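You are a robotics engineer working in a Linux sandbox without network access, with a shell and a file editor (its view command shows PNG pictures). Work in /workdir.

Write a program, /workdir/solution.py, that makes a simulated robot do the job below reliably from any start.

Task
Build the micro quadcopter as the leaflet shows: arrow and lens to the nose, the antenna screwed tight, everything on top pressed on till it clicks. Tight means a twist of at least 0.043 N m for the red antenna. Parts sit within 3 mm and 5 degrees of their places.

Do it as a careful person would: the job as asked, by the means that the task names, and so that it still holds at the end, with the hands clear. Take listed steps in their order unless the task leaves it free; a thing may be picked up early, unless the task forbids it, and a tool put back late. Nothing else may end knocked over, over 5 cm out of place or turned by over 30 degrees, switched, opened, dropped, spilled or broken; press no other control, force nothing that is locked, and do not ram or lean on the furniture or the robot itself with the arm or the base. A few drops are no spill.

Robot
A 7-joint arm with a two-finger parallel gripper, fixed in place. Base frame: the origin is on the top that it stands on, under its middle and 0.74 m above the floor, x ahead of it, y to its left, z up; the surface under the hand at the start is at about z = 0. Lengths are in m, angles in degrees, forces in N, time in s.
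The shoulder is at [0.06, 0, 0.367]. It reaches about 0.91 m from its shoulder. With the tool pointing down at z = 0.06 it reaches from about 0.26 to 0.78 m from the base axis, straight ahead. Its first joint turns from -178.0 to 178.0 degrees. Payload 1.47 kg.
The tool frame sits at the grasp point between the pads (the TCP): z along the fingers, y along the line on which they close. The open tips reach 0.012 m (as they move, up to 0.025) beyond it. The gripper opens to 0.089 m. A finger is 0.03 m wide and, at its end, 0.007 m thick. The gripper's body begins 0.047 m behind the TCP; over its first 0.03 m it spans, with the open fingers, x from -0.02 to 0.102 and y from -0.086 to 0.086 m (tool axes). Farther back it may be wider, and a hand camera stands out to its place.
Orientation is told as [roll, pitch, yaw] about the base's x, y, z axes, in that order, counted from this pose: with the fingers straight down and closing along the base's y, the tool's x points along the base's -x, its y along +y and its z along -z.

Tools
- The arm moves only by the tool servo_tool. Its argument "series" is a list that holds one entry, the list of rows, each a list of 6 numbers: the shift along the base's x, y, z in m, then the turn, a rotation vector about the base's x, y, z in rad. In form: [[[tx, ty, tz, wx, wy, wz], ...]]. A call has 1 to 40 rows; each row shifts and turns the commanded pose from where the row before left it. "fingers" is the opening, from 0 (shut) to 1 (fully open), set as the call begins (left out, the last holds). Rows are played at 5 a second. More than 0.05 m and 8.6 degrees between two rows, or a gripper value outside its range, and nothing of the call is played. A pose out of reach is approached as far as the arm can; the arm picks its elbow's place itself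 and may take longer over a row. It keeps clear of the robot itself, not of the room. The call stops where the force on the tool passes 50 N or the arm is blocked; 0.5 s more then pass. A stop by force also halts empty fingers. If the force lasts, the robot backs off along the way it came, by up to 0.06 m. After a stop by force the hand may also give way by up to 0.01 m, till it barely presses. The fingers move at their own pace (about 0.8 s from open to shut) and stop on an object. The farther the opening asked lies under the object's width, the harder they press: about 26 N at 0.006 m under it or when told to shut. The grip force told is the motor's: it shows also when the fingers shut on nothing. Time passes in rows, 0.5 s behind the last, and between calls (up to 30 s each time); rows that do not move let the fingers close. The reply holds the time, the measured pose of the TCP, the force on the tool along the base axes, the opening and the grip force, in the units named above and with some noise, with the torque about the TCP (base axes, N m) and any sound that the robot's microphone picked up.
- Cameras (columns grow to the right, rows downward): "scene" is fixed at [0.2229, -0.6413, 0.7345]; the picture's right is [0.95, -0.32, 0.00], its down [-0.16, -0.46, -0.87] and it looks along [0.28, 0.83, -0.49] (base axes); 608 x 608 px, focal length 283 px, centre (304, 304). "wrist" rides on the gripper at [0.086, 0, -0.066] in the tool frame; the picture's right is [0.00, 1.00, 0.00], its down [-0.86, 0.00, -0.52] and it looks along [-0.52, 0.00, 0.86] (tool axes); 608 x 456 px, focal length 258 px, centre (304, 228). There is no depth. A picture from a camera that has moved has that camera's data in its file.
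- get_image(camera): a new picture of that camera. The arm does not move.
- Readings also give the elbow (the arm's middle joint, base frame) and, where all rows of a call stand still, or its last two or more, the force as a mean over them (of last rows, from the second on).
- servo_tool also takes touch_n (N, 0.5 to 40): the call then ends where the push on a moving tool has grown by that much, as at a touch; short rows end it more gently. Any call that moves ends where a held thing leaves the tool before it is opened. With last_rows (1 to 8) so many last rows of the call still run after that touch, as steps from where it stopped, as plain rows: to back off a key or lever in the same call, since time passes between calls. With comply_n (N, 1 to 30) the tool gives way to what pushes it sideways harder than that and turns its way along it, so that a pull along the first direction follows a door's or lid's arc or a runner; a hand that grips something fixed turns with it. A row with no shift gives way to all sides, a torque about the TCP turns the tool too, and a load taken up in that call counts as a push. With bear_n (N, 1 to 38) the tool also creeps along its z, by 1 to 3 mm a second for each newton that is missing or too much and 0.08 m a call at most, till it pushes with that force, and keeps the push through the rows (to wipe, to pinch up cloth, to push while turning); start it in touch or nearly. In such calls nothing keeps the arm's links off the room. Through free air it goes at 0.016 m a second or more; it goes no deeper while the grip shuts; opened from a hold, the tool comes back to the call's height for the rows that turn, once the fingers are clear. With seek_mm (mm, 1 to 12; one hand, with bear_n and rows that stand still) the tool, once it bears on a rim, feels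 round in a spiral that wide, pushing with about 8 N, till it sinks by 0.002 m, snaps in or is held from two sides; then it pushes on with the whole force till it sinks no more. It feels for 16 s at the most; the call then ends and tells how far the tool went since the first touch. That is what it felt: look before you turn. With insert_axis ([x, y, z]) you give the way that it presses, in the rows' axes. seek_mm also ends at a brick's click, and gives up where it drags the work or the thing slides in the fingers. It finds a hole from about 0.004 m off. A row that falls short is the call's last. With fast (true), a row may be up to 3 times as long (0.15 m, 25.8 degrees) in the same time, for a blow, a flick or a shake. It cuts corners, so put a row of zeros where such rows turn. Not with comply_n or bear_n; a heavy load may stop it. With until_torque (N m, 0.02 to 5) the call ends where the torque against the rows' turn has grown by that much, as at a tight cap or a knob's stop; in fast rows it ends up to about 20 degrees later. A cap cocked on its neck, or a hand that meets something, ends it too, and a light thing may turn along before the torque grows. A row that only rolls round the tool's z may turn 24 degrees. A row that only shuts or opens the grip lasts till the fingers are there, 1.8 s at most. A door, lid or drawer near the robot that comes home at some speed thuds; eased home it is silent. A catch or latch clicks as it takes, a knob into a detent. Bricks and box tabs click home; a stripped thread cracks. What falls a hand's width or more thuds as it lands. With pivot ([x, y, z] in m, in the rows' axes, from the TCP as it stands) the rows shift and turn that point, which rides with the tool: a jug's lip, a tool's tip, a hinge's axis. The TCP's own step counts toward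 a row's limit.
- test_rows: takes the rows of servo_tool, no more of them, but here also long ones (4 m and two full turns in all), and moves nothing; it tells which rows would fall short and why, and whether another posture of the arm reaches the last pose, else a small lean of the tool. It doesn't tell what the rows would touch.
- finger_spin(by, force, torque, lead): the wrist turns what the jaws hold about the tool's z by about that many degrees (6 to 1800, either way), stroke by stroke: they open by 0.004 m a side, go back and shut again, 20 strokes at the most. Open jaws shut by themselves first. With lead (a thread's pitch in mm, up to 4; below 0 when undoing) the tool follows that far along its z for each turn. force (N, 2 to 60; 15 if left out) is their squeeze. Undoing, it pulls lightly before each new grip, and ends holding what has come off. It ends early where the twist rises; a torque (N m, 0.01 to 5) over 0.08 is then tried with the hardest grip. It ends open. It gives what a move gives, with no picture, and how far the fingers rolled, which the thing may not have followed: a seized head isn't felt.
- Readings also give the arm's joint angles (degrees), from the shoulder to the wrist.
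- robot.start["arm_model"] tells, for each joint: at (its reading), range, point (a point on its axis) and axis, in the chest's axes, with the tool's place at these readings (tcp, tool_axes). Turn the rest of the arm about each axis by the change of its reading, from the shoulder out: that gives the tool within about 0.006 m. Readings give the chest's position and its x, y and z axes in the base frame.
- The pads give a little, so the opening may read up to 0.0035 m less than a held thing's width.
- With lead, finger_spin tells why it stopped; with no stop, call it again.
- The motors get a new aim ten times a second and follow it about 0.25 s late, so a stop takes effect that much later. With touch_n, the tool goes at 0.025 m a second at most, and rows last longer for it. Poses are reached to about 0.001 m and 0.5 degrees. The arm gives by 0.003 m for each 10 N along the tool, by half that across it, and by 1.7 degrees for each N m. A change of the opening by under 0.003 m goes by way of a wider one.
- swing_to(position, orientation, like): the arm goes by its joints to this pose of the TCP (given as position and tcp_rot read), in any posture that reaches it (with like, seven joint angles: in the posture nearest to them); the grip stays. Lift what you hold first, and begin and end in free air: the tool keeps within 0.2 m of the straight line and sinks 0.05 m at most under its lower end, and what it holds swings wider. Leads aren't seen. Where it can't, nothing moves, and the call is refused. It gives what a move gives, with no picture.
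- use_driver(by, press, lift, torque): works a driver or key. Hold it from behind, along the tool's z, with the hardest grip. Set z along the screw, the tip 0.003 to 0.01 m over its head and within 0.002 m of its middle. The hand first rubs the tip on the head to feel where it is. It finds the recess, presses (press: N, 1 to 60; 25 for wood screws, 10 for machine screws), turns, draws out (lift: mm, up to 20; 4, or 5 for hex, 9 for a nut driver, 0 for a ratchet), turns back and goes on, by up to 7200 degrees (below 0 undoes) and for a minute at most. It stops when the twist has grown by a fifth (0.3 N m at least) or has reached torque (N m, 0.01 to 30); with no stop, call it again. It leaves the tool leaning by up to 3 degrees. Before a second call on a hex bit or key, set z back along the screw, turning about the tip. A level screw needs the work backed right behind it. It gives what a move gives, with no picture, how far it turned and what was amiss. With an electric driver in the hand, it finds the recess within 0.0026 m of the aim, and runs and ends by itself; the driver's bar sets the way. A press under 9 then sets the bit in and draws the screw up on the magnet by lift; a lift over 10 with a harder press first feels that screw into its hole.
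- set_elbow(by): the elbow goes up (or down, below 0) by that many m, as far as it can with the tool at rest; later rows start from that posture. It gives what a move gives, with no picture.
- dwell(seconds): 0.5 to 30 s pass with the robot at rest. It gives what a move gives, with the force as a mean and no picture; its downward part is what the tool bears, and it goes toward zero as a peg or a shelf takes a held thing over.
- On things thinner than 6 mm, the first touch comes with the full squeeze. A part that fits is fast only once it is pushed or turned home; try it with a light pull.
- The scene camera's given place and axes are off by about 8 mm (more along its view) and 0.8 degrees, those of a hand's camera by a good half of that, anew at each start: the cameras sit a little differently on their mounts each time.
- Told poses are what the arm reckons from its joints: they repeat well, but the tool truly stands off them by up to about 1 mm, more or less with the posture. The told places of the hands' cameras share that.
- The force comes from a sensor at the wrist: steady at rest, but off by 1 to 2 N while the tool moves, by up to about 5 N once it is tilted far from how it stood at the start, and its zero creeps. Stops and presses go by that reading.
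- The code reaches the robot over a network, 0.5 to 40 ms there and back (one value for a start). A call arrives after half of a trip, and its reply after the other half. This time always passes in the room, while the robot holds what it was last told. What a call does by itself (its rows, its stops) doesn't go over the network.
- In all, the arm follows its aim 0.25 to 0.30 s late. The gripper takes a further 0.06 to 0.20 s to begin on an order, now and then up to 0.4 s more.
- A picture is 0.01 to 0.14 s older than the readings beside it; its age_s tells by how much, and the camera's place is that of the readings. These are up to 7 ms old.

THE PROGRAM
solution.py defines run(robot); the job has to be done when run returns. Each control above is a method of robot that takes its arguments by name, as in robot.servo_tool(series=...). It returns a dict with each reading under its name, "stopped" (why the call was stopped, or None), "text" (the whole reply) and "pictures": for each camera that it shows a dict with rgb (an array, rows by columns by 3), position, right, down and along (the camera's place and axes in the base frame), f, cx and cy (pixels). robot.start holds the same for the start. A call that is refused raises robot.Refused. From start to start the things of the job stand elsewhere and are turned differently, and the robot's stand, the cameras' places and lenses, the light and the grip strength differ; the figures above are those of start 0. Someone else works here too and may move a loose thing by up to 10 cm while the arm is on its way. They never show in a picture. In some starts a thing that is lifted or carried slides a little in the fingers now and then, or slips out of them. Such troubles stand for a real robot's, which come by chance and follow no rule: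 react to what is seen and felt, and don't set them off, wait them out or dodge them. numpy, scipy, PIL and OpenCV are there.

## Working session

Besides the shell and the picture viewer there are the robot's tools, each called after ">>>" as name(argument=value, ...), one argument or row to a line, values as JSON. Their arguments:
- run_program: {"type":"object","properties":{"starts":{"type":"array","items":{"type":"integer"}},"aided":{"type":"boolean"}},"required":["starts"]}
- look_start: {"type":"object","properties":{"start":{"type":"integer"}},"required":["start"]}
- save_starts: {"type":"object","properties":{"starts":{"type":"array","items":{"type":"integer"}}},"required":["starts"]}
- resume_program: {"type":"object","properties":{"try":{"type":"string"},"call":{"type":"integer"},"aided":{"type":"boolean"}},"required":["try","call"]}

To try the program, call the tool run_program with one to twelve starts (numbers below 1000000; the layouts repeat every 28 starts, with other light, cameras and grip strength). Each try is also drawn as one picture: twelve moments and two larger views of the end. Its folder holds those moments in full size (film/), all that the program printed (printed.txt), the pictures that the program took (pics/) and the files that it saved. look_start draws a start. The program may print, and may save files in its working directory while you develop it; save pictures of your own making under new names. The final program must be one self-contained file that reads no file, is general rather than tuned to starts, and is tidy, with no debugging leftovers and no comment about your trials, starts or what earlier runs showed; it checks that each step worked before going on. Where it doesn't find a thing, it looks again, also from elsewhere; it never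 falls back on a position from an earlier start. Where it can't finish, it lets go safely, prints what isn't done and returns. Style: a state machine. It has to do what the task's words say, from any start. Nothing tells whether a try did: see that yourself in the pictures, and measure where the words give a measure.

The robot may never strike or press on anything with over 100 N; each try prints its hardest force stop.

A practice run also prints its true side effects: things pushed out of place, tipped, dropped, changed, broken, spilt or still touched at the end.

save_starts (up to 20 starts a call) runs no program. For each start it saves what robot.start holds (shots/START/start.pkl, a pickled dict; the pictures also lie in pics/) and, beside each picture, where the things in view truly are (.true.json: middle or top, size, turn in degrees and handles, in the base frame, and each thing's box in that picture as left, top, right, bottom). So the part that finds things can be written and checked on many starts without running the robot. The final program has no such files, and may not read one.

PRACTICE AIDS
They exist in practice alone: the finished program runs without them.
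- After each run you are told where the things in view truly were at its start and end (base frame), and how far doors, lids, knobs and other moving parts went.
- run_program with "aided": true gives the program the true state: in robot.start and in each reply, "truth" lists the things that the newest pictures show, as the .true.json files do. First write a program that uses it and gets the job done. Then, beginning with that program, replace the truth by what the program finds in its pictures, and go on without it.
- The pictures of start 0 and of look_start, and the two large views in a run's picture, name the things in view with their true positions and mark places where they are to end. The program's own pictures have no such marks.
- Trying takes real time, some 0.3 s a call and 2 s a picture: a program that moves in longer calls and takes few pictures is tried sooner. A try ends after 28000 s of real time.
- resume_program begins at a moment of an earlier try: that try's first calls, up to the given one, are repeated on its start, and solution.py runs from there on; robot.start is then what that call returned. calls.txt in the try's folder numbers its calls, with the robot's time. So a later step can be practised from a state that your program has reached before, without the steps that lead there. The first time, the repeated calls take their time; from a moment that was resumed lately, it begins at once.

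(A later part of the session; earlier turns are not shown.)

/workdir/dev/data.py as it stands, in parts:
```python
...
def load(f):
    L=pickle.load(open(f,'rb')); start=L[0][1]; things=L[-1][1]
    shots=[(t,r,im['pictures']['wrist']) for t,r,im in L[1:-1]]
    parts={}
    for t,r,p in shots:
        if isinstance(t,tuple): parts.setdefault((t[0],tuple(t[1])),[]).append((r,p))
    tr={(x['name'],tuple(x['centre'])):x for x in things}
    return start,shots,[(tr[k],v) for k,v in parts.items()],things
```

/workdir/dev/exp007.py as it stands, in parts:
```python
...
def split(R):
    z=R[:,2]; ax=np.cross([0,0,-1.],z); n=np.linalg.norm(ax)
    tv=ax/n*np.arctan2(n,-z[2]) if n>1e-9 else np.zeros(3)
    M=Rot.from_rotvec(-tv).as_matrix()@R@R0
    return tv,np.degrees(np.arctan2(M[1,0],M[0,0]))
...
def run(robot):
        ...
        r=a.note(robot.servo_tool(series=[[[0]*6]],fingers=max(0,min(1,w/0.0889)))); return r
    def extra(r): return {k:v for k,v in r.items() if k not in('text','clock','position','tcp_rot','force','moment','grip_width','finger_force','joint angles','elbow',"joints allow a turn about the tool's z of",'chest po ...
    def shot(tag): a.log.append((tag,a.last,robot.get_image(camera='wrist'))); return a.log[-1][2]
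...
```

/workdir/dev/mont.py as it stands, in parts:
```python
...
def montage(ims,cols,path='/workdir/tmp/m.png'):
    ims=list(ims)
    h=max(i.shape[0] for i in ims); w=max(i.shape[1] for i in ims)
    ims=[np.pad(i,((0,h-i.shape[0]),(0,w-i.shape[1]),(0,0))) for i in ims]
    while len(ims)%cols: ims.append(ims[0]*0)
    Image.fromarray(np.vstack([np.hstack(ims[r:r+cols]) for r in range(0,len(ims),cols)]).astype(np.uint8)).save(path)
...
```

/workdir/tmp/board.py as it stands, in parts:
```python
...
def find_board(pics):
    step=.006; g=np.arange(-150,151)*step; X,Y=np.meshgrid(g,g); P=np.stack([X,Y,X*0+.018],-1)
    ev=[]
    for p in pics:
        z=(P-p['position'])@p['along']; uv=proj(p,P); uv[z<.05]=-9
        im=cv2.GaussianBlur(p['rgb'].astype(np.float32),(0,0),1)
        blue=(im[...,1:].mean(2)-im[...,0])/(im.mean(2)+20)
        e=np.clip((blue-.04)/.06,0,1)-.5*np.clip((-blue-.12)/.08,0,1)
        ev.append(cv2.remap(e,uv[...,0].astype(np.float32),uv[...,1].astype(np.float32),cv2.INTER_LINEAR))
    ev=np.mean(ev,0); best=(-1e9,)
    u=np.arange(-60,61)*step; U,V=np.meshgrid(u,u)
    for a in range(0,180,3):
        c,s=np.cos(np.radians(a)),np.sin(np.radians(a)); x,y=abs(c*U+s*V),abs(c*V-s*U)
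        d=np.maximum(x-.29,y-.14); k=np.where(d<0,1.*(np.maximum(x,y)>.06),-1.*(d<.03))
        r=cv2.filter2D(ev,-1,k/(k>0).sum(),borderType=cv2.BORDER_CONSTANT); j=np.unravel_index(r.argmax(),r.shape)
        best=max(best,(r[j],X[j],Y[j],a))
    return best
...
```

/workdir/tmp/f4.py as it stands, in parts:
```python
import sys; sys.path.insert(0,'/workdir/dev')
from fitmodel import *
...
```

View /workdir/tmp/m.png

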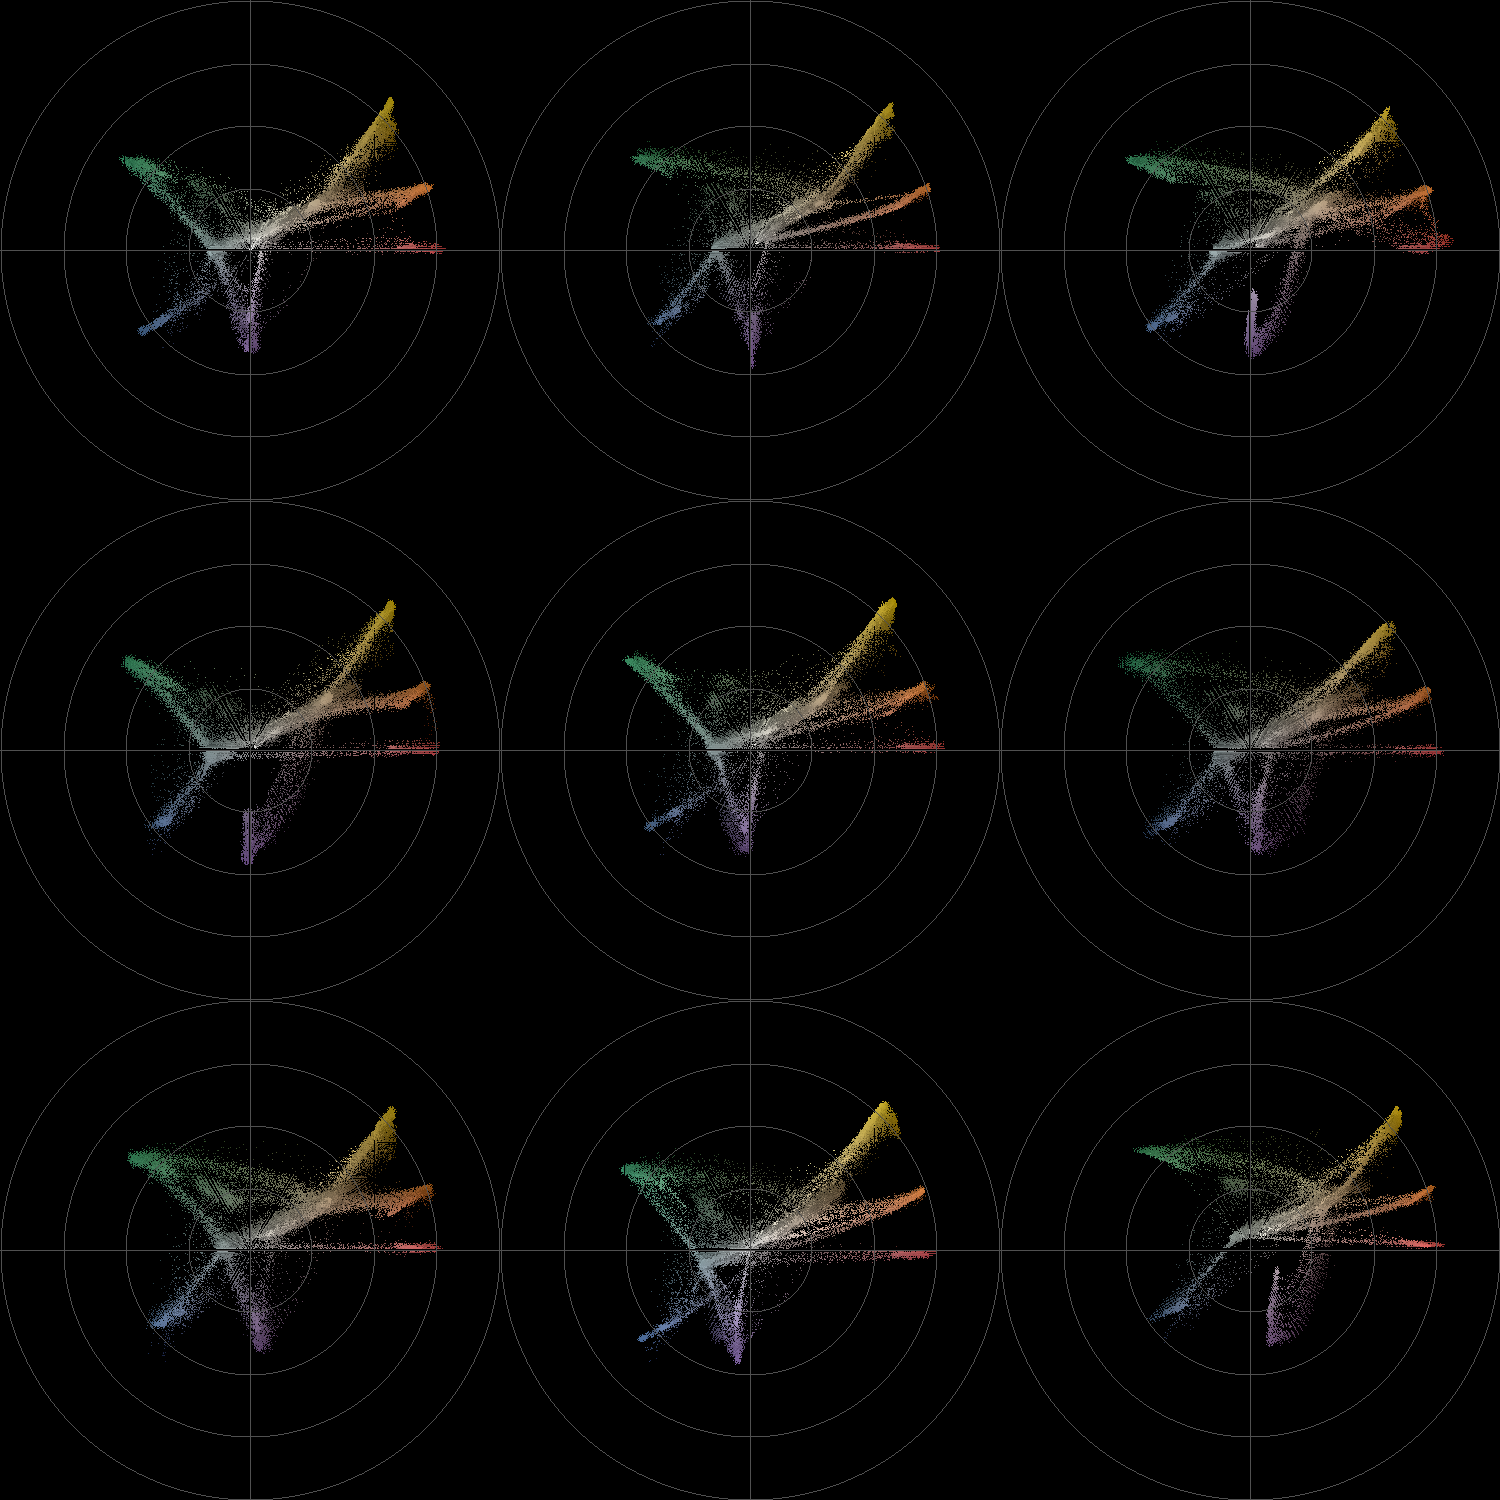

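```bash
mkdir -p /workdir/src; cd /workdir/src; cat > a_geometry.py <<'E'
"""Builds the micro quadcopter.

The wrist camera finds the frame and the parts by fitting solid models to its pictures. A planner
picks grips that clear the surroundings, and sets a part down to grip it anew where no single grip
takes it to its seat. A state machine takes the parts in the leaflet's order and checks every step.

Poses are 4x4 matrices. Lengths are in m and angles in degrees; only the models are drawn in mm.
"""
from dataclasses import dataclass, field
from functools import cached_property, lru_cache

import cv2
import numpy as np
from scipy.spatial import ConvexHull
from scipy.spatial.transform import Rotation

cv2.setNumThreads(1)


# ---------------------------------------------------------------------------------------- geometry

MM = 0.001
X, Y, Z = np.eye(3)
norm = np.linalg.norm


def unit(v):
    v = np.asarray(v, float)
    return v / np.maximum(norm(v, axis=-1, keepdims=True), 1e-12)


def pose(rotation=np.eye(3), position=(0, 0, 0)):
    rotation, position = np.asarray(rotation), np.asarray(position)
    result = np.zeros(np.broadcast_shapes(rotation.shape[:-2], position.shape[:-1]) + (4, 4))
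    result[..., :3, :3], result[..., :3, 3], result[..., 3, 3] = rotation, position, 1
    return result


def shift(offset):
    return pose(position=offset)


def turn(axis, degrees):
    return pose(Rotation.from_rotvec(np.multiply.outer(np.radians(degrees), axis)).as_matrix())


def inverse(p):
    return np.linalg.inv(p)


def transform(p, points):
    return np.asarray(points) @ np.swapaxes(p[..., :3, :3], -1, -2) + p[..., None, :3, 3]


def origin(p):
    return p[..., :3, 3]


def difference(a, b):
    """The shift and the rotation vector (rad) that take pose a to pose b."""
    spin = Rotation.from_matrix(b[..., :3, :3] @ np.swapaxes(a[..., :3, :3], -1, -2))
    return np.concatenate([origin(b) - origin(a), spin.as_rotvec()], axis=-1)


def advance(p, step):
    """Undoes difference()."""
    spin = Rotation.from_rotvec(step[..., 3:]).as_matrix()
    return pose(spin @ p[..., :3, :3], origin(p) + step[..., :3])


def apart(a, b):
    step = difference(a, b)
    return norm(step[..., :3], axis=-1), np.degrees(norm(step[..., 3:], axis=-1))


def angle_between(a, b):
    return np.degrees(np.arccos(np.clip((unit(a) * unit(b)).sum(-1), -1, 1)))


def align(a, b):
    """The smallest rotation that takes direction a to direction b."""
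    axis = np.cross(a, b)
    if norm(axis) < 1e-9:
        axis = np.cross(a, [0.6, 0.8, 0] if abs(a[2]) > 0.5 else Z)
    return turn(unit(axis), angle_between(a, b))


def directions(count):
    """Unit vectors spread evenly over the sphere."""
    k = np.arange(count)
    height = 1 - (2 * k + 1) / count
    ring, around = np.sqrt(1 - height ** 2), k * np.pi * (3 - np.sqrt(5))
    return np.c_[ring * np.cos(around), ring * np.sin(around), height]


def grid(*axes):
    return np.stack(np.meshgrid(*axes, indexing='ij'), -1).reshape(-1, len(axes))


def ramp(value, low, high):
    return np.clip((value - low) / (high - low), 0, 1)


def box_distance(points, low, high):
    """Signed distance from points to an axis-parallel box."""
    beyond = np.maximum(np.asarray(low) - points, points - np.asarray(high))
    return norm(np.maximum(beyond, 0), axis=-1) + np.minimum(beyond.max(-1), 0)


# ----------------------------------------------------------------------------------------- colours

CHROMA = {'yellow': (.54, .54), 'orange': (.69, .24), 'red': (.69, 0), 'purple': (0, -.35),
          'blue': (-.36, -.29), 'green': (-.44, .34), 'circuit': (-.13, .19), 'white': (.05, .04),
          'board': (-.14, 0), 'wood': (.29, .19)}
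COLOURS = [*CHROMA, 'black']
NOTHING = -1


@lru_cache
def colour_table():
    """For each colour and each coarse RGB value, how far that value is of this colour (0 to 1)."""
    rgb = grid(*[np.arange(2, 256, 4, dtype=np.float32)] * 3)
    red, green, blue = rgb.T
    level = rgb.max(1)
    chroma = np.c_[red - (green + blue) / 2, .866 * (green - blue)] / (level[:, None] + 10)
    table = []
    for name, own in CHROMA.items():
        share = np.ones(len(rgb))
        for rival, other in CHROMA.items():
            if rival != name and (name, rival) not in (('green', 'circuit'), ('blue', 'board')):
                way = np.subtract(own, other)
                share = np.minimum(share, (chroma - other) @ way / (way @ way))
        if name == 'blue':
            share = np.minimum(share, -chroma[:, 1] / .26)
        table.append(ramp(share, .1, .7) * (ramp(level, 35, 65) if name == 'white' else 1))
    return np.array(table + [ramp(level, 85, 50)], np.float32)


def likeness(rgb, colour):
    index = np.clip(rgb, 0, 255).astype(np.int32) >> 2
    return colour_table()[colour, (index[..., 0] << 12) + (index[..., 1] << 6) + index[..., 2]]


# ------------------------------------------------------------------------------------------ solids

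def prism(outline, z0, z1):
    return np.array([(x, y, z) for z in (z0, z1) for x, y in outline], float)


def box(x0, x1, y0, y1, z0, z1):
    return prism([(x0, y0), (x1, y0), (x1, y1), (x0, y1)], z0, z1)


def circle(radius, sides):
    around = np.arange(sides) * 2 * np.pi / sides
    return np.c_[np.cos(around), np.sin(around)] * radius * 2 / (1 + np.cos(np.pi / sides))


def lathe(profile, at=(0, 0), sides=16):
    return np.array([(x, y, z) for radius, z in profile for x, y in circle(radius, sides) + at])


def cylinder(radius, z0, z1, at=(0, 0), sides=16):
    return lathe([(radius, z0), (radius, z1)], at, sides)


def tube(inner, outer, z0, z1, sides):
    a, b = circle(inner, sides), circle(outer, sides)
    return [prism([a[k - 1], a[k], b[k - 1], b[k]], z0, z1) for k in range(sides)]


def plate(half_x, half_y, corner, z0, z1):
    centres = grid([corner - half_x, half_x - corner], [corner - half_y, half_y - corner])
    return prism([c + p for c in centres for p in circle(corner, 12)], z0, z1)


def bevelled(half_x, half_y, height, bevel):
    return np.vstack([box(i - half_x, half_x - i, j - half_y, half_y - j, k, height - k)
                      for i, j, k in bevel * (1 - np.eye(3))])


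def mirrored(solid, axis=X):
    return [solid, solid * (1 - 2 * axis)]


def painted(colour, *solids):
    return [(colour, solid) for solid in solids]


class Shape:
    """A body made of coloured convex solids, each given by its corners in mm."""
    SIGHTS = directions(150)
    SKETCH = 64

    def __init__(self, solids):
        self.colours = np.array([COLOURS.index(colour) for colour, _ in solids] + [NOTHING])
        self.hulls = [ConvexHull(corners * MM) for _, corners in solids]
        self.corners = np.vstack([hull.points[hull.vertices] for hull in self.hulls])
        self.middle = (self.corners.min(0) + self.corners.max(0)) / 2
        self.radius = norm(self.corners - self.middle, axis=1).max()
        faces = [hull.equations[np.unique(hull.equations.round(6), axis=0, return_index=True)[1]]
                 for hull in self.hulls]
        self.planes = np.vstack(faces).astype(np.float32)
        self.first_plane = np.cumsum([0] + [len(f) for f in faces[:-1]])
        self.sketches = {}

    def distance(self, points):
        """A lower bound of each point's distance from the body, below zero inside it."""
        heights = self.planes[:, :3] @ points.T.astype(np.float32) + self.planes[:, 3:]
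        return np.maximum.reduceat(heights, self.first_plane).min(0)

    def cast(self, eye, rays):
        """The solid that each ray meets first (-1 for none), and after how many ray lengths."""
        slope = rays.astype(np.float32) @ self.planes[:, :3].T
        height = (self.planes[:, :3] @ eye + self.planes[:, 3]).astype(np.float32)
        reach = -height / np.where(slope == 0, 1e-12, slope)
        enter = np.maximum.reduceat(np.where(slope < 0, reach, -1), self.first_plane, axis=1)
        leave = np.minimum.reduceat(np.where(slope < 0, np.inf, reach), self.first_plane, axis=1)
        enter = np.where((enter < leave) & (enter > 0), enter, np.inf)
        depth = enter.min(1)
        return np.where(np.isfinite(depth), enter.argmin(1), -1), depth

    @cached_property
    def edges(self):
        """Points along all edges, shuffled: place, direction, both face normals and the solid."""
        rows, chance = [], np.random.default_rng(0)
        for index, hull in enumerate(self.hulls):
            face, corner = np.nonzero(hull.neighbors > np.arange(len(hull.simplices))[:, None])
            a, b = (hull.points[hull.simplices[face, (corner + k) % 3]] for k in (1, 2))
            left, right = hull.equations[face, :3], hull.equations[hull.neighbors[face, corner], :3]
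            count = (norm(b - a, axis=1) / MM + chance.random(len(a))).astype(int)
            count[(left * right).sum(1) > .9999] = 0
            k = np.repeat(np.arange(len(a)), count)
            along = (np.arange(len(k)) - (np.cumsum(count) - count)[k] + .5) / count[k]
            rows.append(np.c_[a[k] + along[:, None] * (b - a)[k], unit(b - a)[k], left[k], right[k],
                              np.full(len(k), index)])
        rows = chance.permutation(np.vstack(rows))
        return (*np.split(rows[:, :12], 4, axis=1), rows[:, 12].astype(int))

    @cached_property
    def surface(self):
        """Points on the outer faces, shuffled: place, normal and the solid."""
        rows, chance = [], np.random.default_rng(0)
        for index, hull in enumerate(self.hulls):
            a, b, c = np.swapaxes(hull.points[hull.simplices], 0, 1)
            area = norm(np.cross(b - a, c - a), axis=1)
            k = chance.choice(len(a), int(hull.area / (1.5 * MM) ** 2) + 1, p=area / area.sum())
            u, v = np.sort(chance.random((2, len(k), 1)), axis=0)
            rows.append(np.c_[a[k] * u + b[k] * (v - u) + c[k] * (1 - v), hull.equations[k, :3],
                              np.full(len(k), index)])
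        rows = chance.permutation(np.vstack(rows))
        rows = rows[self.distance(rows[:, :3] + rows[:, 3:6] * .05 * MM) > 0]
        return rows[:, :3], rows[:, 3:6], rows[:, 6].astype(int)

    @cached_property
    def cloud(self):
        """Points that cover the body about 2.5 mm apart, to test it against other bodies."""
        points = np.vstack([self.corners, self.edges[0], self.surface[0]])
        return points[np.unique((points / (2.5 * MM)).round(), axis=0, return_index=True)[1]]

    def balanced(self, solids, count):
        """Picks among points on the given solids so that small patches of colour are not lost."""
        colours = self.colours[solids]
        rank = np.zeros(len(colours))
        for colour in np.unique(colours):
            total = (colours == colour).sum()
            rank[colours == colour] = np.arange(total) / np.sqrt(total)
        return np.argsort(rank)[:count]

    def outline(self, eye, count):
        """Edges seen from eye. A row: place, normal across the sight, colours inside and outside."""
        place, direction, left, right, solid = self.edges
        rays = place - eye
        facing = ((left * rays).sum(1) < 0).astype(int) + ((right * rays).sum(1) < 0)
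        crease = (facing == 2) & ((left * right).sum(1) < .3)
        k = np.nonzero(((facing == 1) | crease) & (abs((direction * unit(rays)).sum(1)) < .95))[0]
        k = k[self.balanced(solid[k], 3 * count)]
        normal = unit(np.cross(direction[k], rays[k]))
        normal *= np.where((normal * (left[k] + right[k])).sum(1) < 0, -1, 1)[:, None]
        probes = rays[k] + np.multiply.outer([-.15 * MM, -.7 * MM, .7 * MM], normal)
        hit, depth = (a.reshape(3, -1) for a in self.cast(eye, probes.reshape(-1, 3)))
        inside, outside = self.colours[solid[k]], self.colours[hit[2]]
        stepped = (depth[2] - 1) * norm(rays[k], axis=1) > 3 * MM
        shown = np.where(crease[k], hit[2] == solid[k], (inside != outside) | stepped)
        shown &= (hit[0] == solid[k]) & (self.colours[hit[1]] == inside)
        return np.c_[place[k], normal, inside, outside][shown][:count]

    def patches(self, eye, count):
        """Surface seen from eye. A row: place and colour."""
        place, normal, solid = self.surface
        k = np.nonzero((normal * unit(eye - place)).sum(1) > np.modf(place.sum(1) * 1e5)[0] ** 2)[0]
        k = k[self.balanced(solid[k], 2 * count)]
        k = k[self.cast(eye, place[k] - eye)[0] == solid[k]][:count]
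        return np.c_[place[k], self.colours[solid[k]]]

    def sketch(self, eyes):
        """Outlines and patches for many eyes at once, from the nearest of a fixed set of sights."""
        nearest = ((eyes - self.middle) @ self.SIGHTS.T).argmax(1)
        for k in set(nearest) - set(self.sketches):
            eye = self.middle + .18 * self.SIGHTS[k]
            self.sketches[k] = [np.resize(rows, (self.SKETCH, rows.shape[1])).astype(np.float32)
                                for rows in (self.outline(eye, self.SKETCH), self.patches(eye, self.SKETCH))]
        return [np.array(rows) for rows in zip(*[self.sketches[k] for k in nearest])]
E
cat > b_models.py <<'E'


# ------------------------------------------------------------------------------------------ models
# A part's origin is the middle of its underside. The frame's nose is at -y, its tail at +y.

MOTORS = grid([-50, 50], [-42, 42])


def frame_shape(zp=11, tp=2.4, zg=17.9, zm=25, bx=18.15, by=30.4, tx=12, ty=58, cx=11.5, cy=-46.5, cw=1.8, cz=15.7, aw=3.77, ax=8, ay=12.2, rp=10.4, rm=7, sy=47, sr=2.95, sz=22.3, hr=4.2, hz=16.7, rs=1.3, zs=32):
    solids = painted('black', plate(bx, by, 5, zp - tp, zp), plate(tx, ty, 4, zp - tp, zp))
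    for motor in MOTORS:
        root = np.sign(motor) * (ax, ay)
        side = unit(motor - root)[::-1] * (aw, -aw)
        arm = prism([root + side, root - side, motor - side, motor + side], zp - tp, zp)
        solids += painted('black', arm, cylinder(rp, zp - tp, zp, motor), cylinder(rm, 0, zg, motor))
        solids += painted('yellow', cylinder(rm, zg, zm, motor))
        solids += painted('white', cylinder(rs, zm, zs, motor, 6),
                          cylinder(.8, zp, 20.6, np.sign(motor) * 12.75, 6))
    walls = mirrored(box(cx - cw, cx, -cx, cx, zp, cz)) + mirrored(box(-cx, cx, cx - cw, cx, zp, cz), Y)
    solids += painted('red', *[wall + cy * Y for wall in walls])
    solids += painted('white', *mirrored(cylinder(2, zp, 24, (0, 24.5), 8), Y))
    solids += painted('yellow', cylinder(sr, hz, sz, (0, sy), 12), cylinder(hr, zp, hz, (0, sy), 12))
    return solids


def controller_shape(h=16.5, z0=3, z1=4.5, g=12.75, gr=3.1, gz=7.1, c=7.85, cz=13.2, tb=6.2, ty=5.1, ta=7.0, k0=11.7, k1=15.8, ky=3.9, kz=7.7):
    grommets = [cylinder(gr, 0, gz, at, 12) for at in grid([-g, g], [-g, g])]
    arrow = prism([(-tb, ty), (tb, ty), (0, -ta)], cz, cz + .2)
    return (painted('circuit', plate(h, h, 3, z0, z1)) + painted('blue', *grommets)
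            + painted('black', box(-c, c, -c, c, z1, cz))
            + painted('white', arrow, *mirrored(box(k0, k1, -ky, ky, z1, kz))))


def camera_shape(h=9.5, hy=9.5, z=19, b=.8, r=5.8, l=18.5, lz=9.5):
    lens = cylinder(r, -l, -hy, (0, lz))[:, [0, 2, 1]]
    return painted('blue', bevelled(h, hy, z, b)) + painted('black', lens)


def cover_shape(hx=19.3, hy=20.5, z0=17, z1=19, tx=11, ty=31.4, s0=17.95, sy=20, sz=4, r=4.9, py=24.5, r0=9.2, r1=10.95, ry=20, rz=25.5, e0=29.7, e1=31.3, ex=5.9, ez=23.1):
    return painted('yellow', box(-hx, hx, -hy, hy, z0, z1), box(-tx, tx, -ty, ty, z0, z1),
                   *mirrored(box(s0, hx, -sy, sy, sz, z0)), *mirrored(box(r0, r1, -ry, ry, z1, rz)),
                   *mirrored(cylinder(r, 0, z0, (0, py), 12), Y), *mirrored(box(-ex, ex, e0, e1, z1, ez), Y))


def battery_shape(hx=8.4, hy=28.8, z=19, b=1.2, lx=6.3, l0=-14, l1=25):
    return painted('purple', bevelled(hx, hy, z, b)) + painted('black', box(-lx, lx, l0, l1, z, z + .1))


def antenna_shape(r=8.85, z0=41, z1=59, b=1.2, sr=1.8, nr=5.15, nz=8.3, cr=3.9, cz=11.3):
    return (painted('red', lathe([(r - b, z0), (r, z0 + b), (r, z1 - b), (r - b, z1)]))
            + painted('black', cylinder(sr, cz, z0, sides=8))
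            + painted('yellow', cylinder(nr, 0, nz, sides=12), cylinder(cr, nz, cz, sides=12)))


def duct_shape(r1=28.94, r0=26.8, z=22, h0=7.9, h1=10.6, hz=5.8, sw=1.4, sz=2.3):
    spokes = transform(turn(Z, [0, 120, 240]), box(-sw, sw, h1 - .5, r0 + .5, 0, sz))
    return painted('white', *tube(r0, r1, 0, z, 24), *tube(h0, h1, 0, hz, 12), *spokes)


def propeller_shape(colour='orange', hand=1, r=5.9, z=13, z1=11, r1=4, bc=14.7, bl=10, bw=4.8, bz=3.5, pitch=18):
    blade = transform(turn(X, hand * pitch), prism(circle(1, 16) * (bl, bw), -.3, .3)) + (bc, 0, bz)
    return (painted(colour, lathe([(r, 0), (r, z1), (r1, z)]), blade, blade * (-1, -1, 1))
            + painted('black', cylinder(1.8, -.1, 0, sides=8)))
E
cat > c_vision.py <<'E'


# -------------------------------------------------------------------------------------------- hand

FULL_OPENING = 0.0889
FINGERS_DOWN = pose(np.diag([-1., 1, -1]))


def fingertip(opening):
    """How far the fingertips reach beyond the TCP."""
    return np.sqrt(.055 ** 2 - (opening / 2 - .009) ** 2) - .03004


@lru_cache(maxsize=None)
def hand_solids(opening_mm):
    pad, tip = opening_mm / 2, fingertip(opening_mm * MM) / MM
    blade = np.vstack([box(-15, 15, pad, pad + 7, tip - 1, tip), box(-15, 15, pad, pad + 12, tip - 40, tip - 39)])
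    knuckle = np.vstack([box(-16, 16, pad, pad + 14, tip - 38, tip - 37), box(-16, 16, pad + 2, pad + 35, tip - 68, tip - 54)])
    links = np.vstack([box(-19, 19, pad + 4, pad + 35, tip - 60, tip - 59), box(-19, 19, 12, 72, -100, -88)])
    return [*mirrored(blade, Y), *mirrored(knuckle, Y), *mirrored(links, Y),
            box(-39, 39, -60, 60, -170, -74), box(39, 108, -48, 48, -125, -47)]


# ------------------------------------------------------------------------------------------ vision

class View:
    """One wrist picture, with its colours evened out. Its camera stands at tool @ mount."""

    def __init__(self, picture, tool, opening, mount, gains=1):
        self.tool, self.opening, self.mount = tool, opening, mount
        self.focal, self.centre = picture['f'], np.array([picture['cx'], picture['cy']])
        rgb = picture['rgb'] * np.float32(gains)
        self.rgb = rgb * np.float32(125 / np.median(rgb[:len(rgb) * 2 // 3:4, ::4].max(-1)))

    @property
    def camera(self):
        return self.tool @ self.mount

    def pixels(self, local):
        return self.centre + self.focal * local[..., :2] / np.maximum(local[..., 2:], .01)

    def project(self, points):
        return self.pixels(transform(inverse(self.camera), points))

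    def rays(self, pixels):
        local = np.concatenate([(pixels - self.centre) / self.focal, np.ones_like(pixels[..., :1])], -1)
        return unit(local @ self.camera[:3, :3].T)

    def sample(self, pixels, image=None, method=cv2.INTER_LINEAR):
        image = self.rgb if image is None else image
        at = (pixels - .5).astype(np.float32).reshape(-1, pixels.shape[-2], 2)
        values = [cv2.remap(image, at[k:k + 30000], None, method) for k in range(0, len(at), 30000)]
        return np.concatenate(values).reshape(pixels.shape[:-1] + image.shape[2:])

    @cached_property
    def free(self):
        """1 where the picture shows the room, 0 where it may show the hand."""
        mask = np.zeros(self.rgb.shape[:2], np.uint8)
        mask[3:int(self.centre[1] + .62 * self.focal), 3:-3] = 1
        for solid in hand_solids(round(self.opening / MM))[:6]:
            corners = self.pixels(transform(inverse(self.mount), solid * MM))
            cv2.fillConvexPoly(mask, cv2.convexHull(corners.astype(np.int32)), 0)
        return cv2.erode(mask, np.ones((5, 5))).astype(np.float32)

    def shows(self, points):
        return self.sample(self.project(points), self.free) > .5


@dataclass
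class Sight:
    """A view as seen from the frame in which a pose is sought, with the bodies that may hide it."""
    view: View
    in_hand: bool = False
    hiding: list = field(default_factory=list)

    @property
    def camera(self):
        return self.view.mount if self.in_hand else self.view.camera

    def features(self, shape, poses, exact):
        """The outline and the patches of the shape at each pose, and the poses from the camera."""
        local = inverse(self.camera) @ poses
        eyes = origin(inverse(local))
        if not exact:
            return *shape.sketch(eyes), local
        count = 500 if shape.radius > .05 else 220
        return shape.outline(eyes[0], count)[None], shape.patches(eyes[0], 150)[None], local

    def seen(self, points, exact):
        """Which of these points (camera frame) nothing known stands in front of."""
        pixels = self.view.pixels(points)
        if self.in_hand:
            return (abs(pixels - self.view.centre) < self.view.centre - 4).all(-1)
        seen = self.view.sample(pixels, self.view.free) > .5
        for shape, at in self.hiding if exact else []:
            camera = inverse(at) @ self.camera
            rays = points[0] @ camera[:3, :3].T
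            near = norm(np.cross(unit(rays), shape.middle - origin(camera)), axis=1) < shape.radius
            if near.any():
                seen[0, near] &= shape.cast(origin(camera), rays[near])[1] > .995
        return seen

    def match(self, outline, local, reach, exact):
        """Looks across each model edge for the picture's edge, up to reach pixels either way.

        Returns the points in the camera frame, the gradient of their pixel offsets, the offsets
        found, the strength of each edge (0 to 1) and which points are in sight.
        """
        view = self.view
        points = transform(local, outline[..., :3])
        across = unit((outline[..., 3:6] @ np.swapaxes(local[:, :3, :3], 1, 2))[..., :2])
        step = max(reach / 6, .5 if exact else .75)
        gap = max(1, round(1.5 / step))
        half = int(np.ceil(reach / step))
        offsets = np.arange(-half - gap, half + gap + 1) * step
        lines = view.pixels(points)[..., None, :] + offsets[:, None] * across[..., None, :]
        if exact:
            along = across[..., None, ::-1] * (1, -1)
            rgb = sum(view.sample(lines + k * along, method=cv2.INTER_CUBIC) for k in (-1, 0, 1)) / 3
        else:
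            rgb = view.sample(lines)
        inside = outline[..., 6:7].astype(int)
        own = likeness(rgb, inside)
        before, after = own[..., :-2 * gap], own[..., 2 * gap:]
        alike = outline[..., 7:8] == inside
        colour = np.where(alike, .8 * np.minimum(before, after), before * (1 - .7 * after))
        colour = np.where(inside == COLOURS.index('white'), .3 + .7 * np.maximum(colour, .6 * before), colour)
        span = max(1, round(.9 / step))
        change = np.roll(rgb, -span, -2) - np.roll(rgb, span, -2)
        change = np.sqrt(np.einsum('...i,...i', change, change))[..., gap:-gap]
        offsets = offsets[gap:-gap]
        strength = colour * change / (change + 14) * 1.25
        best = (strength * np.exp(-.5 * (offsets / reach) ** 2)).argmax(-1)[..., None]
        for _ in range(2 if exact else 0):
            best = np.clip(best, 1, 2 * half - 1)
            best = best - 1 + np.take_along_axis(change, best + [-1, 0, 1], -1).argmax(-1)[..., None]
        best = np.clip(best, 1, 2 * half - 1)
        a, b, c = np.moveaxis(np.take_along_axis(change, best + [-1, 0, 1], -1), -1, 0)
        found = offsets[best[..., 0]] + step * np.clip((c - a) / np.maximum(4 * b - 2 * a - 2 * c, 1e-3), -1, 1)
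        slant = -(across * points[..., :2]).sum(-1, keepdims=True) / points[..., 2:]
        gradient = np.concatenate([across, slant], -1) * view.focal / points[..., 2:]
        strength = np.minimum(np.take_along_axis(strength, best, -1)[..., 0], 1)
        return points, gradient, found, strength, self.seen(points, exact)


LOOSE = (.02, .02, .02, 1, 1, 1)
FLAT = (.02, .02, 1e-5, 1e-4, 1e-4, 1)


def robust_step(jacobian, offsets, weights, reach, drift, sigma):
    """The step that best explains the edge offsets, given the drift so far from a prior guess."""
    stiffness, step = 1 / np.square(sigma), np.zeros_like(drift)
    for spread in (reach, reach / 2, reach / 4):
        residual = offsets - np.einsum('nki,ni->nk', jacobian, step)
        weighted = np.swapaxes(jacobian * (weights / (1 + (residual / spread) ** 2))[..., None], 1, 2)
        step = np.linalg.solve(weighted @ jacobian + np.diag(stiffness),
                               weighted @ offsets[..., None] - (stiffness * drift)[..., None])[..., 0]
    return step


def pose_jacobian(camera, points, gradient, pivots):
    gradient = gradient @ camera[:3, :3].T
    return np.concatenate([gradient, np.cross(transform(camera, points) - pivots[:, None], gradient)], -1)


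def refine(shape, sights, poses, reaches, sigma=LOOSE, exact=False):
    """Draws each of the poses toward the edges in the pictures; an exact fit takes a single pose."""
    start = poses = poses @ shift(shape.middle)
    for reach in reaches:
        rows = []
        for sight in sights:
            outline, _, local = sight.features(shape, poses @ shift(-shape.middle), exact)
            points, gradient, found, strength, seen = sight.match(outline, local, reach, exact)
            weights = strength * seen * 150 / max(outline.shape[1], 1) / reach
            rows.append((pose_jacobian(sight.camera, points, gradient, origin(poses)), found, weights))
        rows = [np.concatenate(column, 1) for column in zip(*rows)]
        poses = advance(poses, robust_step(*rows, reach, difference(start, poses), sigma))
    return poses @ shift(-shape.middle)


def agreement(shape, sights, poses, exact=False):
    """How well the pictures bear out each pose, from 0 to 1."""
    total, weight = 0, 1e-6
    for sight in sights:
        outline, patches, local = sight.features(shape, poses, exact)
        _, _, found, strength, seen = sight.match(outline, local, 2, exact)
        edges = (strength * np.exp(-.5 * (found / (.8 if exact else 1.1)) ** 2) * seen).sum(1)
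        points = transform(local, patches[..., :3])
        shown = sight.seen(points, exact)
        colours = likeness(sight.view.sample(sight.view.pixels(points)), patches[..., 3].astype(int))
        share = seen.mean(1)
        total += share * (.6 * edges / (seen.sum(1) + 1) + .4 * (colours * shown).sum(1) / (shown.sum(1) + 1))
        weight += share
    return total / np.maximum(weight, .5)


def polish(shape, sights, start, sigma=LOOSE, reaches=(2.5, 1.5, 1.5)):
    fitted = refine(shape, sights, start[None], reaches, sigma, exact=True)
    return fitted[0], agreement(shape, sights, fitted, exact=True)[0]


def calibrate(shape, sights, start):
    """Fits the camera's mount together with the pose of a body that lies flat; returns both."""
    mount = told = sights[0].view.mount
    body = start
    for reach in (8, 6, 4, 3, 2, 1.5, 1.5):
        rows = []
        for sight in sights:
            outline, _, local = sight.features(shape, body[None], True)
            points, gradient, found, strength, seen = sight.match(outline, local, reach, True)
            of_body = pose_jacobian(sight.camera, points, gradient, origin(body)[None])
            of_mount = -pose_jacobian(mount, points, gradient, origin(mount)[None])
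            rows.append((np.concatenate([of_body, of_mount], -1), found, strength * seen / reach))
        rows = [np.concatenate(column, 1) for column in zip(*rows)]
        drift = np.r_[difference(start, body), difference(told, mount)][None]
        step = robust_step(*rows, reach, drift, FLAT + (.005,) * 3 + (.01,) * 3)[0]
        body, mount = advance(body, step[:6]), advance(mount, step[6:])
        for sight in sights:
            sight.view.mount = mount
    return body, mount
E
cat > ../build.sh <<'E'
#!/bin/sh
cd /workdir; cat src/[a-z]_*.py > dev/prog.py
E
chmod +x ../build.sh; ../build.sh
cat > ../dev/off.py <<'E'
import sys,time; sys.path.insert(0,'/workdir/dev')
from prog import *; from data import *; from mont import montage
np.set_printoptions(precision=2,suppress=True,linewidth=160)
def tool_of(r): return pose(Rotation.from_euler('xyz',r['tcp_rot'],degrees=True).as_matrix(),r['position'])@FINGERS_DOWN
def cam_of(p): return pose(Rotation.from_matrix(np.array([p['right'],p['down'],p['along']]).T).as_matrix(),p['position'])
def told_mount(start): return inverse(tool_of(start))@cam_of(start['pictures']['wrist'])
def mkview(r,p,told,mount,gains=1):
    return View(p,pose(cam_of(p)[:3,:3]@told[:3,:3].T,r['position']),r['grip_width'],mount,gains)
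def overlay(sight,shape,T,out=300,size=None,gamma=.75):
    v=sight.view; o,_,local=sight.features(shape,T[None],True); uv=v.pixels(transform(local,o[...,:3]))[0]
    c=(uv.min(0)+uv.max(0))/2; w=size or max((uv.max(0)-uv.min(0)).max()*1.3,50); s=out/w
    A=np.array([[s,0,out/2-s*(c[0]-.5)],[0,s,out/2-s*(c[1]-.5)]])
    im=cv2.warpAffine(v.rgb,A,(out,out),flags=cv2.INTER_CUBIC); im=(255*np.clip(im/255.,0,1)**gamma).astype(np.uint8)
    for p in (uv-c)*s+out/2: cv2.circle(im,(int(round(p[0])),int(round(p[1]))),1,(255,0,255),-1)
    return im[::-1,::-1].copy()
def text(im,s): cv2.putText(im,s,(3,14),0,.45,(255,255,255)); return im
E
cat > ../tmp/t1.py <<'E'
import sys; sys.path.insert(0,'/workdir/dev')
from off import *
t=time.time(); colour_table(); print('table',time.time()-t)
FR=Shape(frame_shape()); ims=[]; out={}
for f in RUNS:
    start,shots,parts,things=load(f); told=told_mount(start)
    fr=[x for x in things if 'frame' in x['name']][0]; T=shift([*fr['centre'][:2],.026])@turn(Z,fr['yaw'])
    v=mkview(*shots[0][1:],told,told); pts=transform(T,np.c_[grid(np.linspace(-.25,.25,40),np.linspace(-.12,.12,20)),np.full(800,-.008)])
    rgb=v.sample(v.project(pts))[v.shows(pts)]; g=np.array([.85,1,1])/np.median(rgb/rgb[:,1:2],0)
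    t=time.time()
    S=[Sight(mkview(r,p,told,told,g)) for tag,r,p in shots if tag in('top','survey','frame')]
    B,m=calibrate(FR,S,T); d=difference(told,m); e=difference(T,B)
    print(f[-16:-8],g,'mount',d[:3]*1000,np.degrees(d[3:]),'frame',e[:2]*1000,np.degrees(e[5:]),np.array([agreement(FR,[s],B[None],True)[0] for s in S]),round(time.time()-t,2))
    out[f]=(B,m,g)
    im=np.clip(S[-1].view.rgb*(.5+.5*S[-1].view.free[...,None]),0,255).astype(np.uint8)
    ims.append(overlay(S[-2],FR,B,456)); 
    if len(ims)==9: ims+= [im[:,76:532],np.clip(S[0].view.rgb*(.5+.5*S[0].view.free[...,None]),0,255).astype(np.uint8)[:,152:]]
pickle.dump(out,open('/workdir/tmp/cal.pkl','wb'))
montage(ims,4)
E
python ../tmp/t1.py
```

```text
table 0.21282458305358887
_start21 [1. 1. 1.] mount [-1.3   6.28  4.36] [ 0.47 -0.61  0.1 ] frame [-0.61 -1.01] [-0.12] [0.55 0.6  0.61 0.58 0.57] 0.79
9_start1 [1.   1.   1.02] mount [-1.71  2.61 -4.52] [-0.2   0.4  -0.26] frame [ 0.09 -0.3 ] [-0.1] [0.5  0.2  0.52 0.59 0.56 0.58] 0.88
_start10 [0.99 1.   0.99] mount [1.08 3.15 3.48] [-0.07  0.87 -0.56] frame [0.16 0.07] [-0.] [0.5  0.09 0.54 0.56 0.56 0.55] 0.87
_start17 [1.   1.   0.98] mount [-0.97 -0.57 -3.51] [ 0.53 -0.89 -0.57] frame [-0.84 -0.63] [0.12] [0.49 0.16 0.54 0.59 0.56 0.56] 0.87
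_start19 [1.   1.   1.01] mount [ 0.47  2.69 -4.49] [-0.19 -0.53 -0.11] frame [ 0.25 -0.07] [-0.03] [0.51 0.17 0.55 0.59 0.57 0.6 ] 0.85
9_start2 [0.96 1.   0.98] mount [-0.71  2.08 -2.37] [-0.13 -0.16 -0.26] frame [ 0.08 -1.03] [-0.19] [0.48 0.6  0.53 0.56 0.54 0.58] 0.85
_start25 [0.97 1.   1.02] mount [-1.09  3.1  -0.43] [ 0.21 -0.22 -0.34] frame [0.45 0.44] [0.1] [0.48 0.03 0.5  0.55 0.55 0.53] 0.85
_start27 [1.02 1.   0.94] mount [-0.31  1.16  2.8 ] [ 0.42  0.07 -0.04] frame [-0.86 -0.47] [0.03] [0.51 0.44 0.57 0.58 0.49 0.56] 0.83
9_start4 [0.93 1.   1.07] mount [ 2.39 -0.23 -2.6 ] [-0.06 -0.3   0.06] frame [ 0.25 -0.68] [-0.05] [0.48 0.18 0.56 0.59 0.56 0.56] 0.85
```

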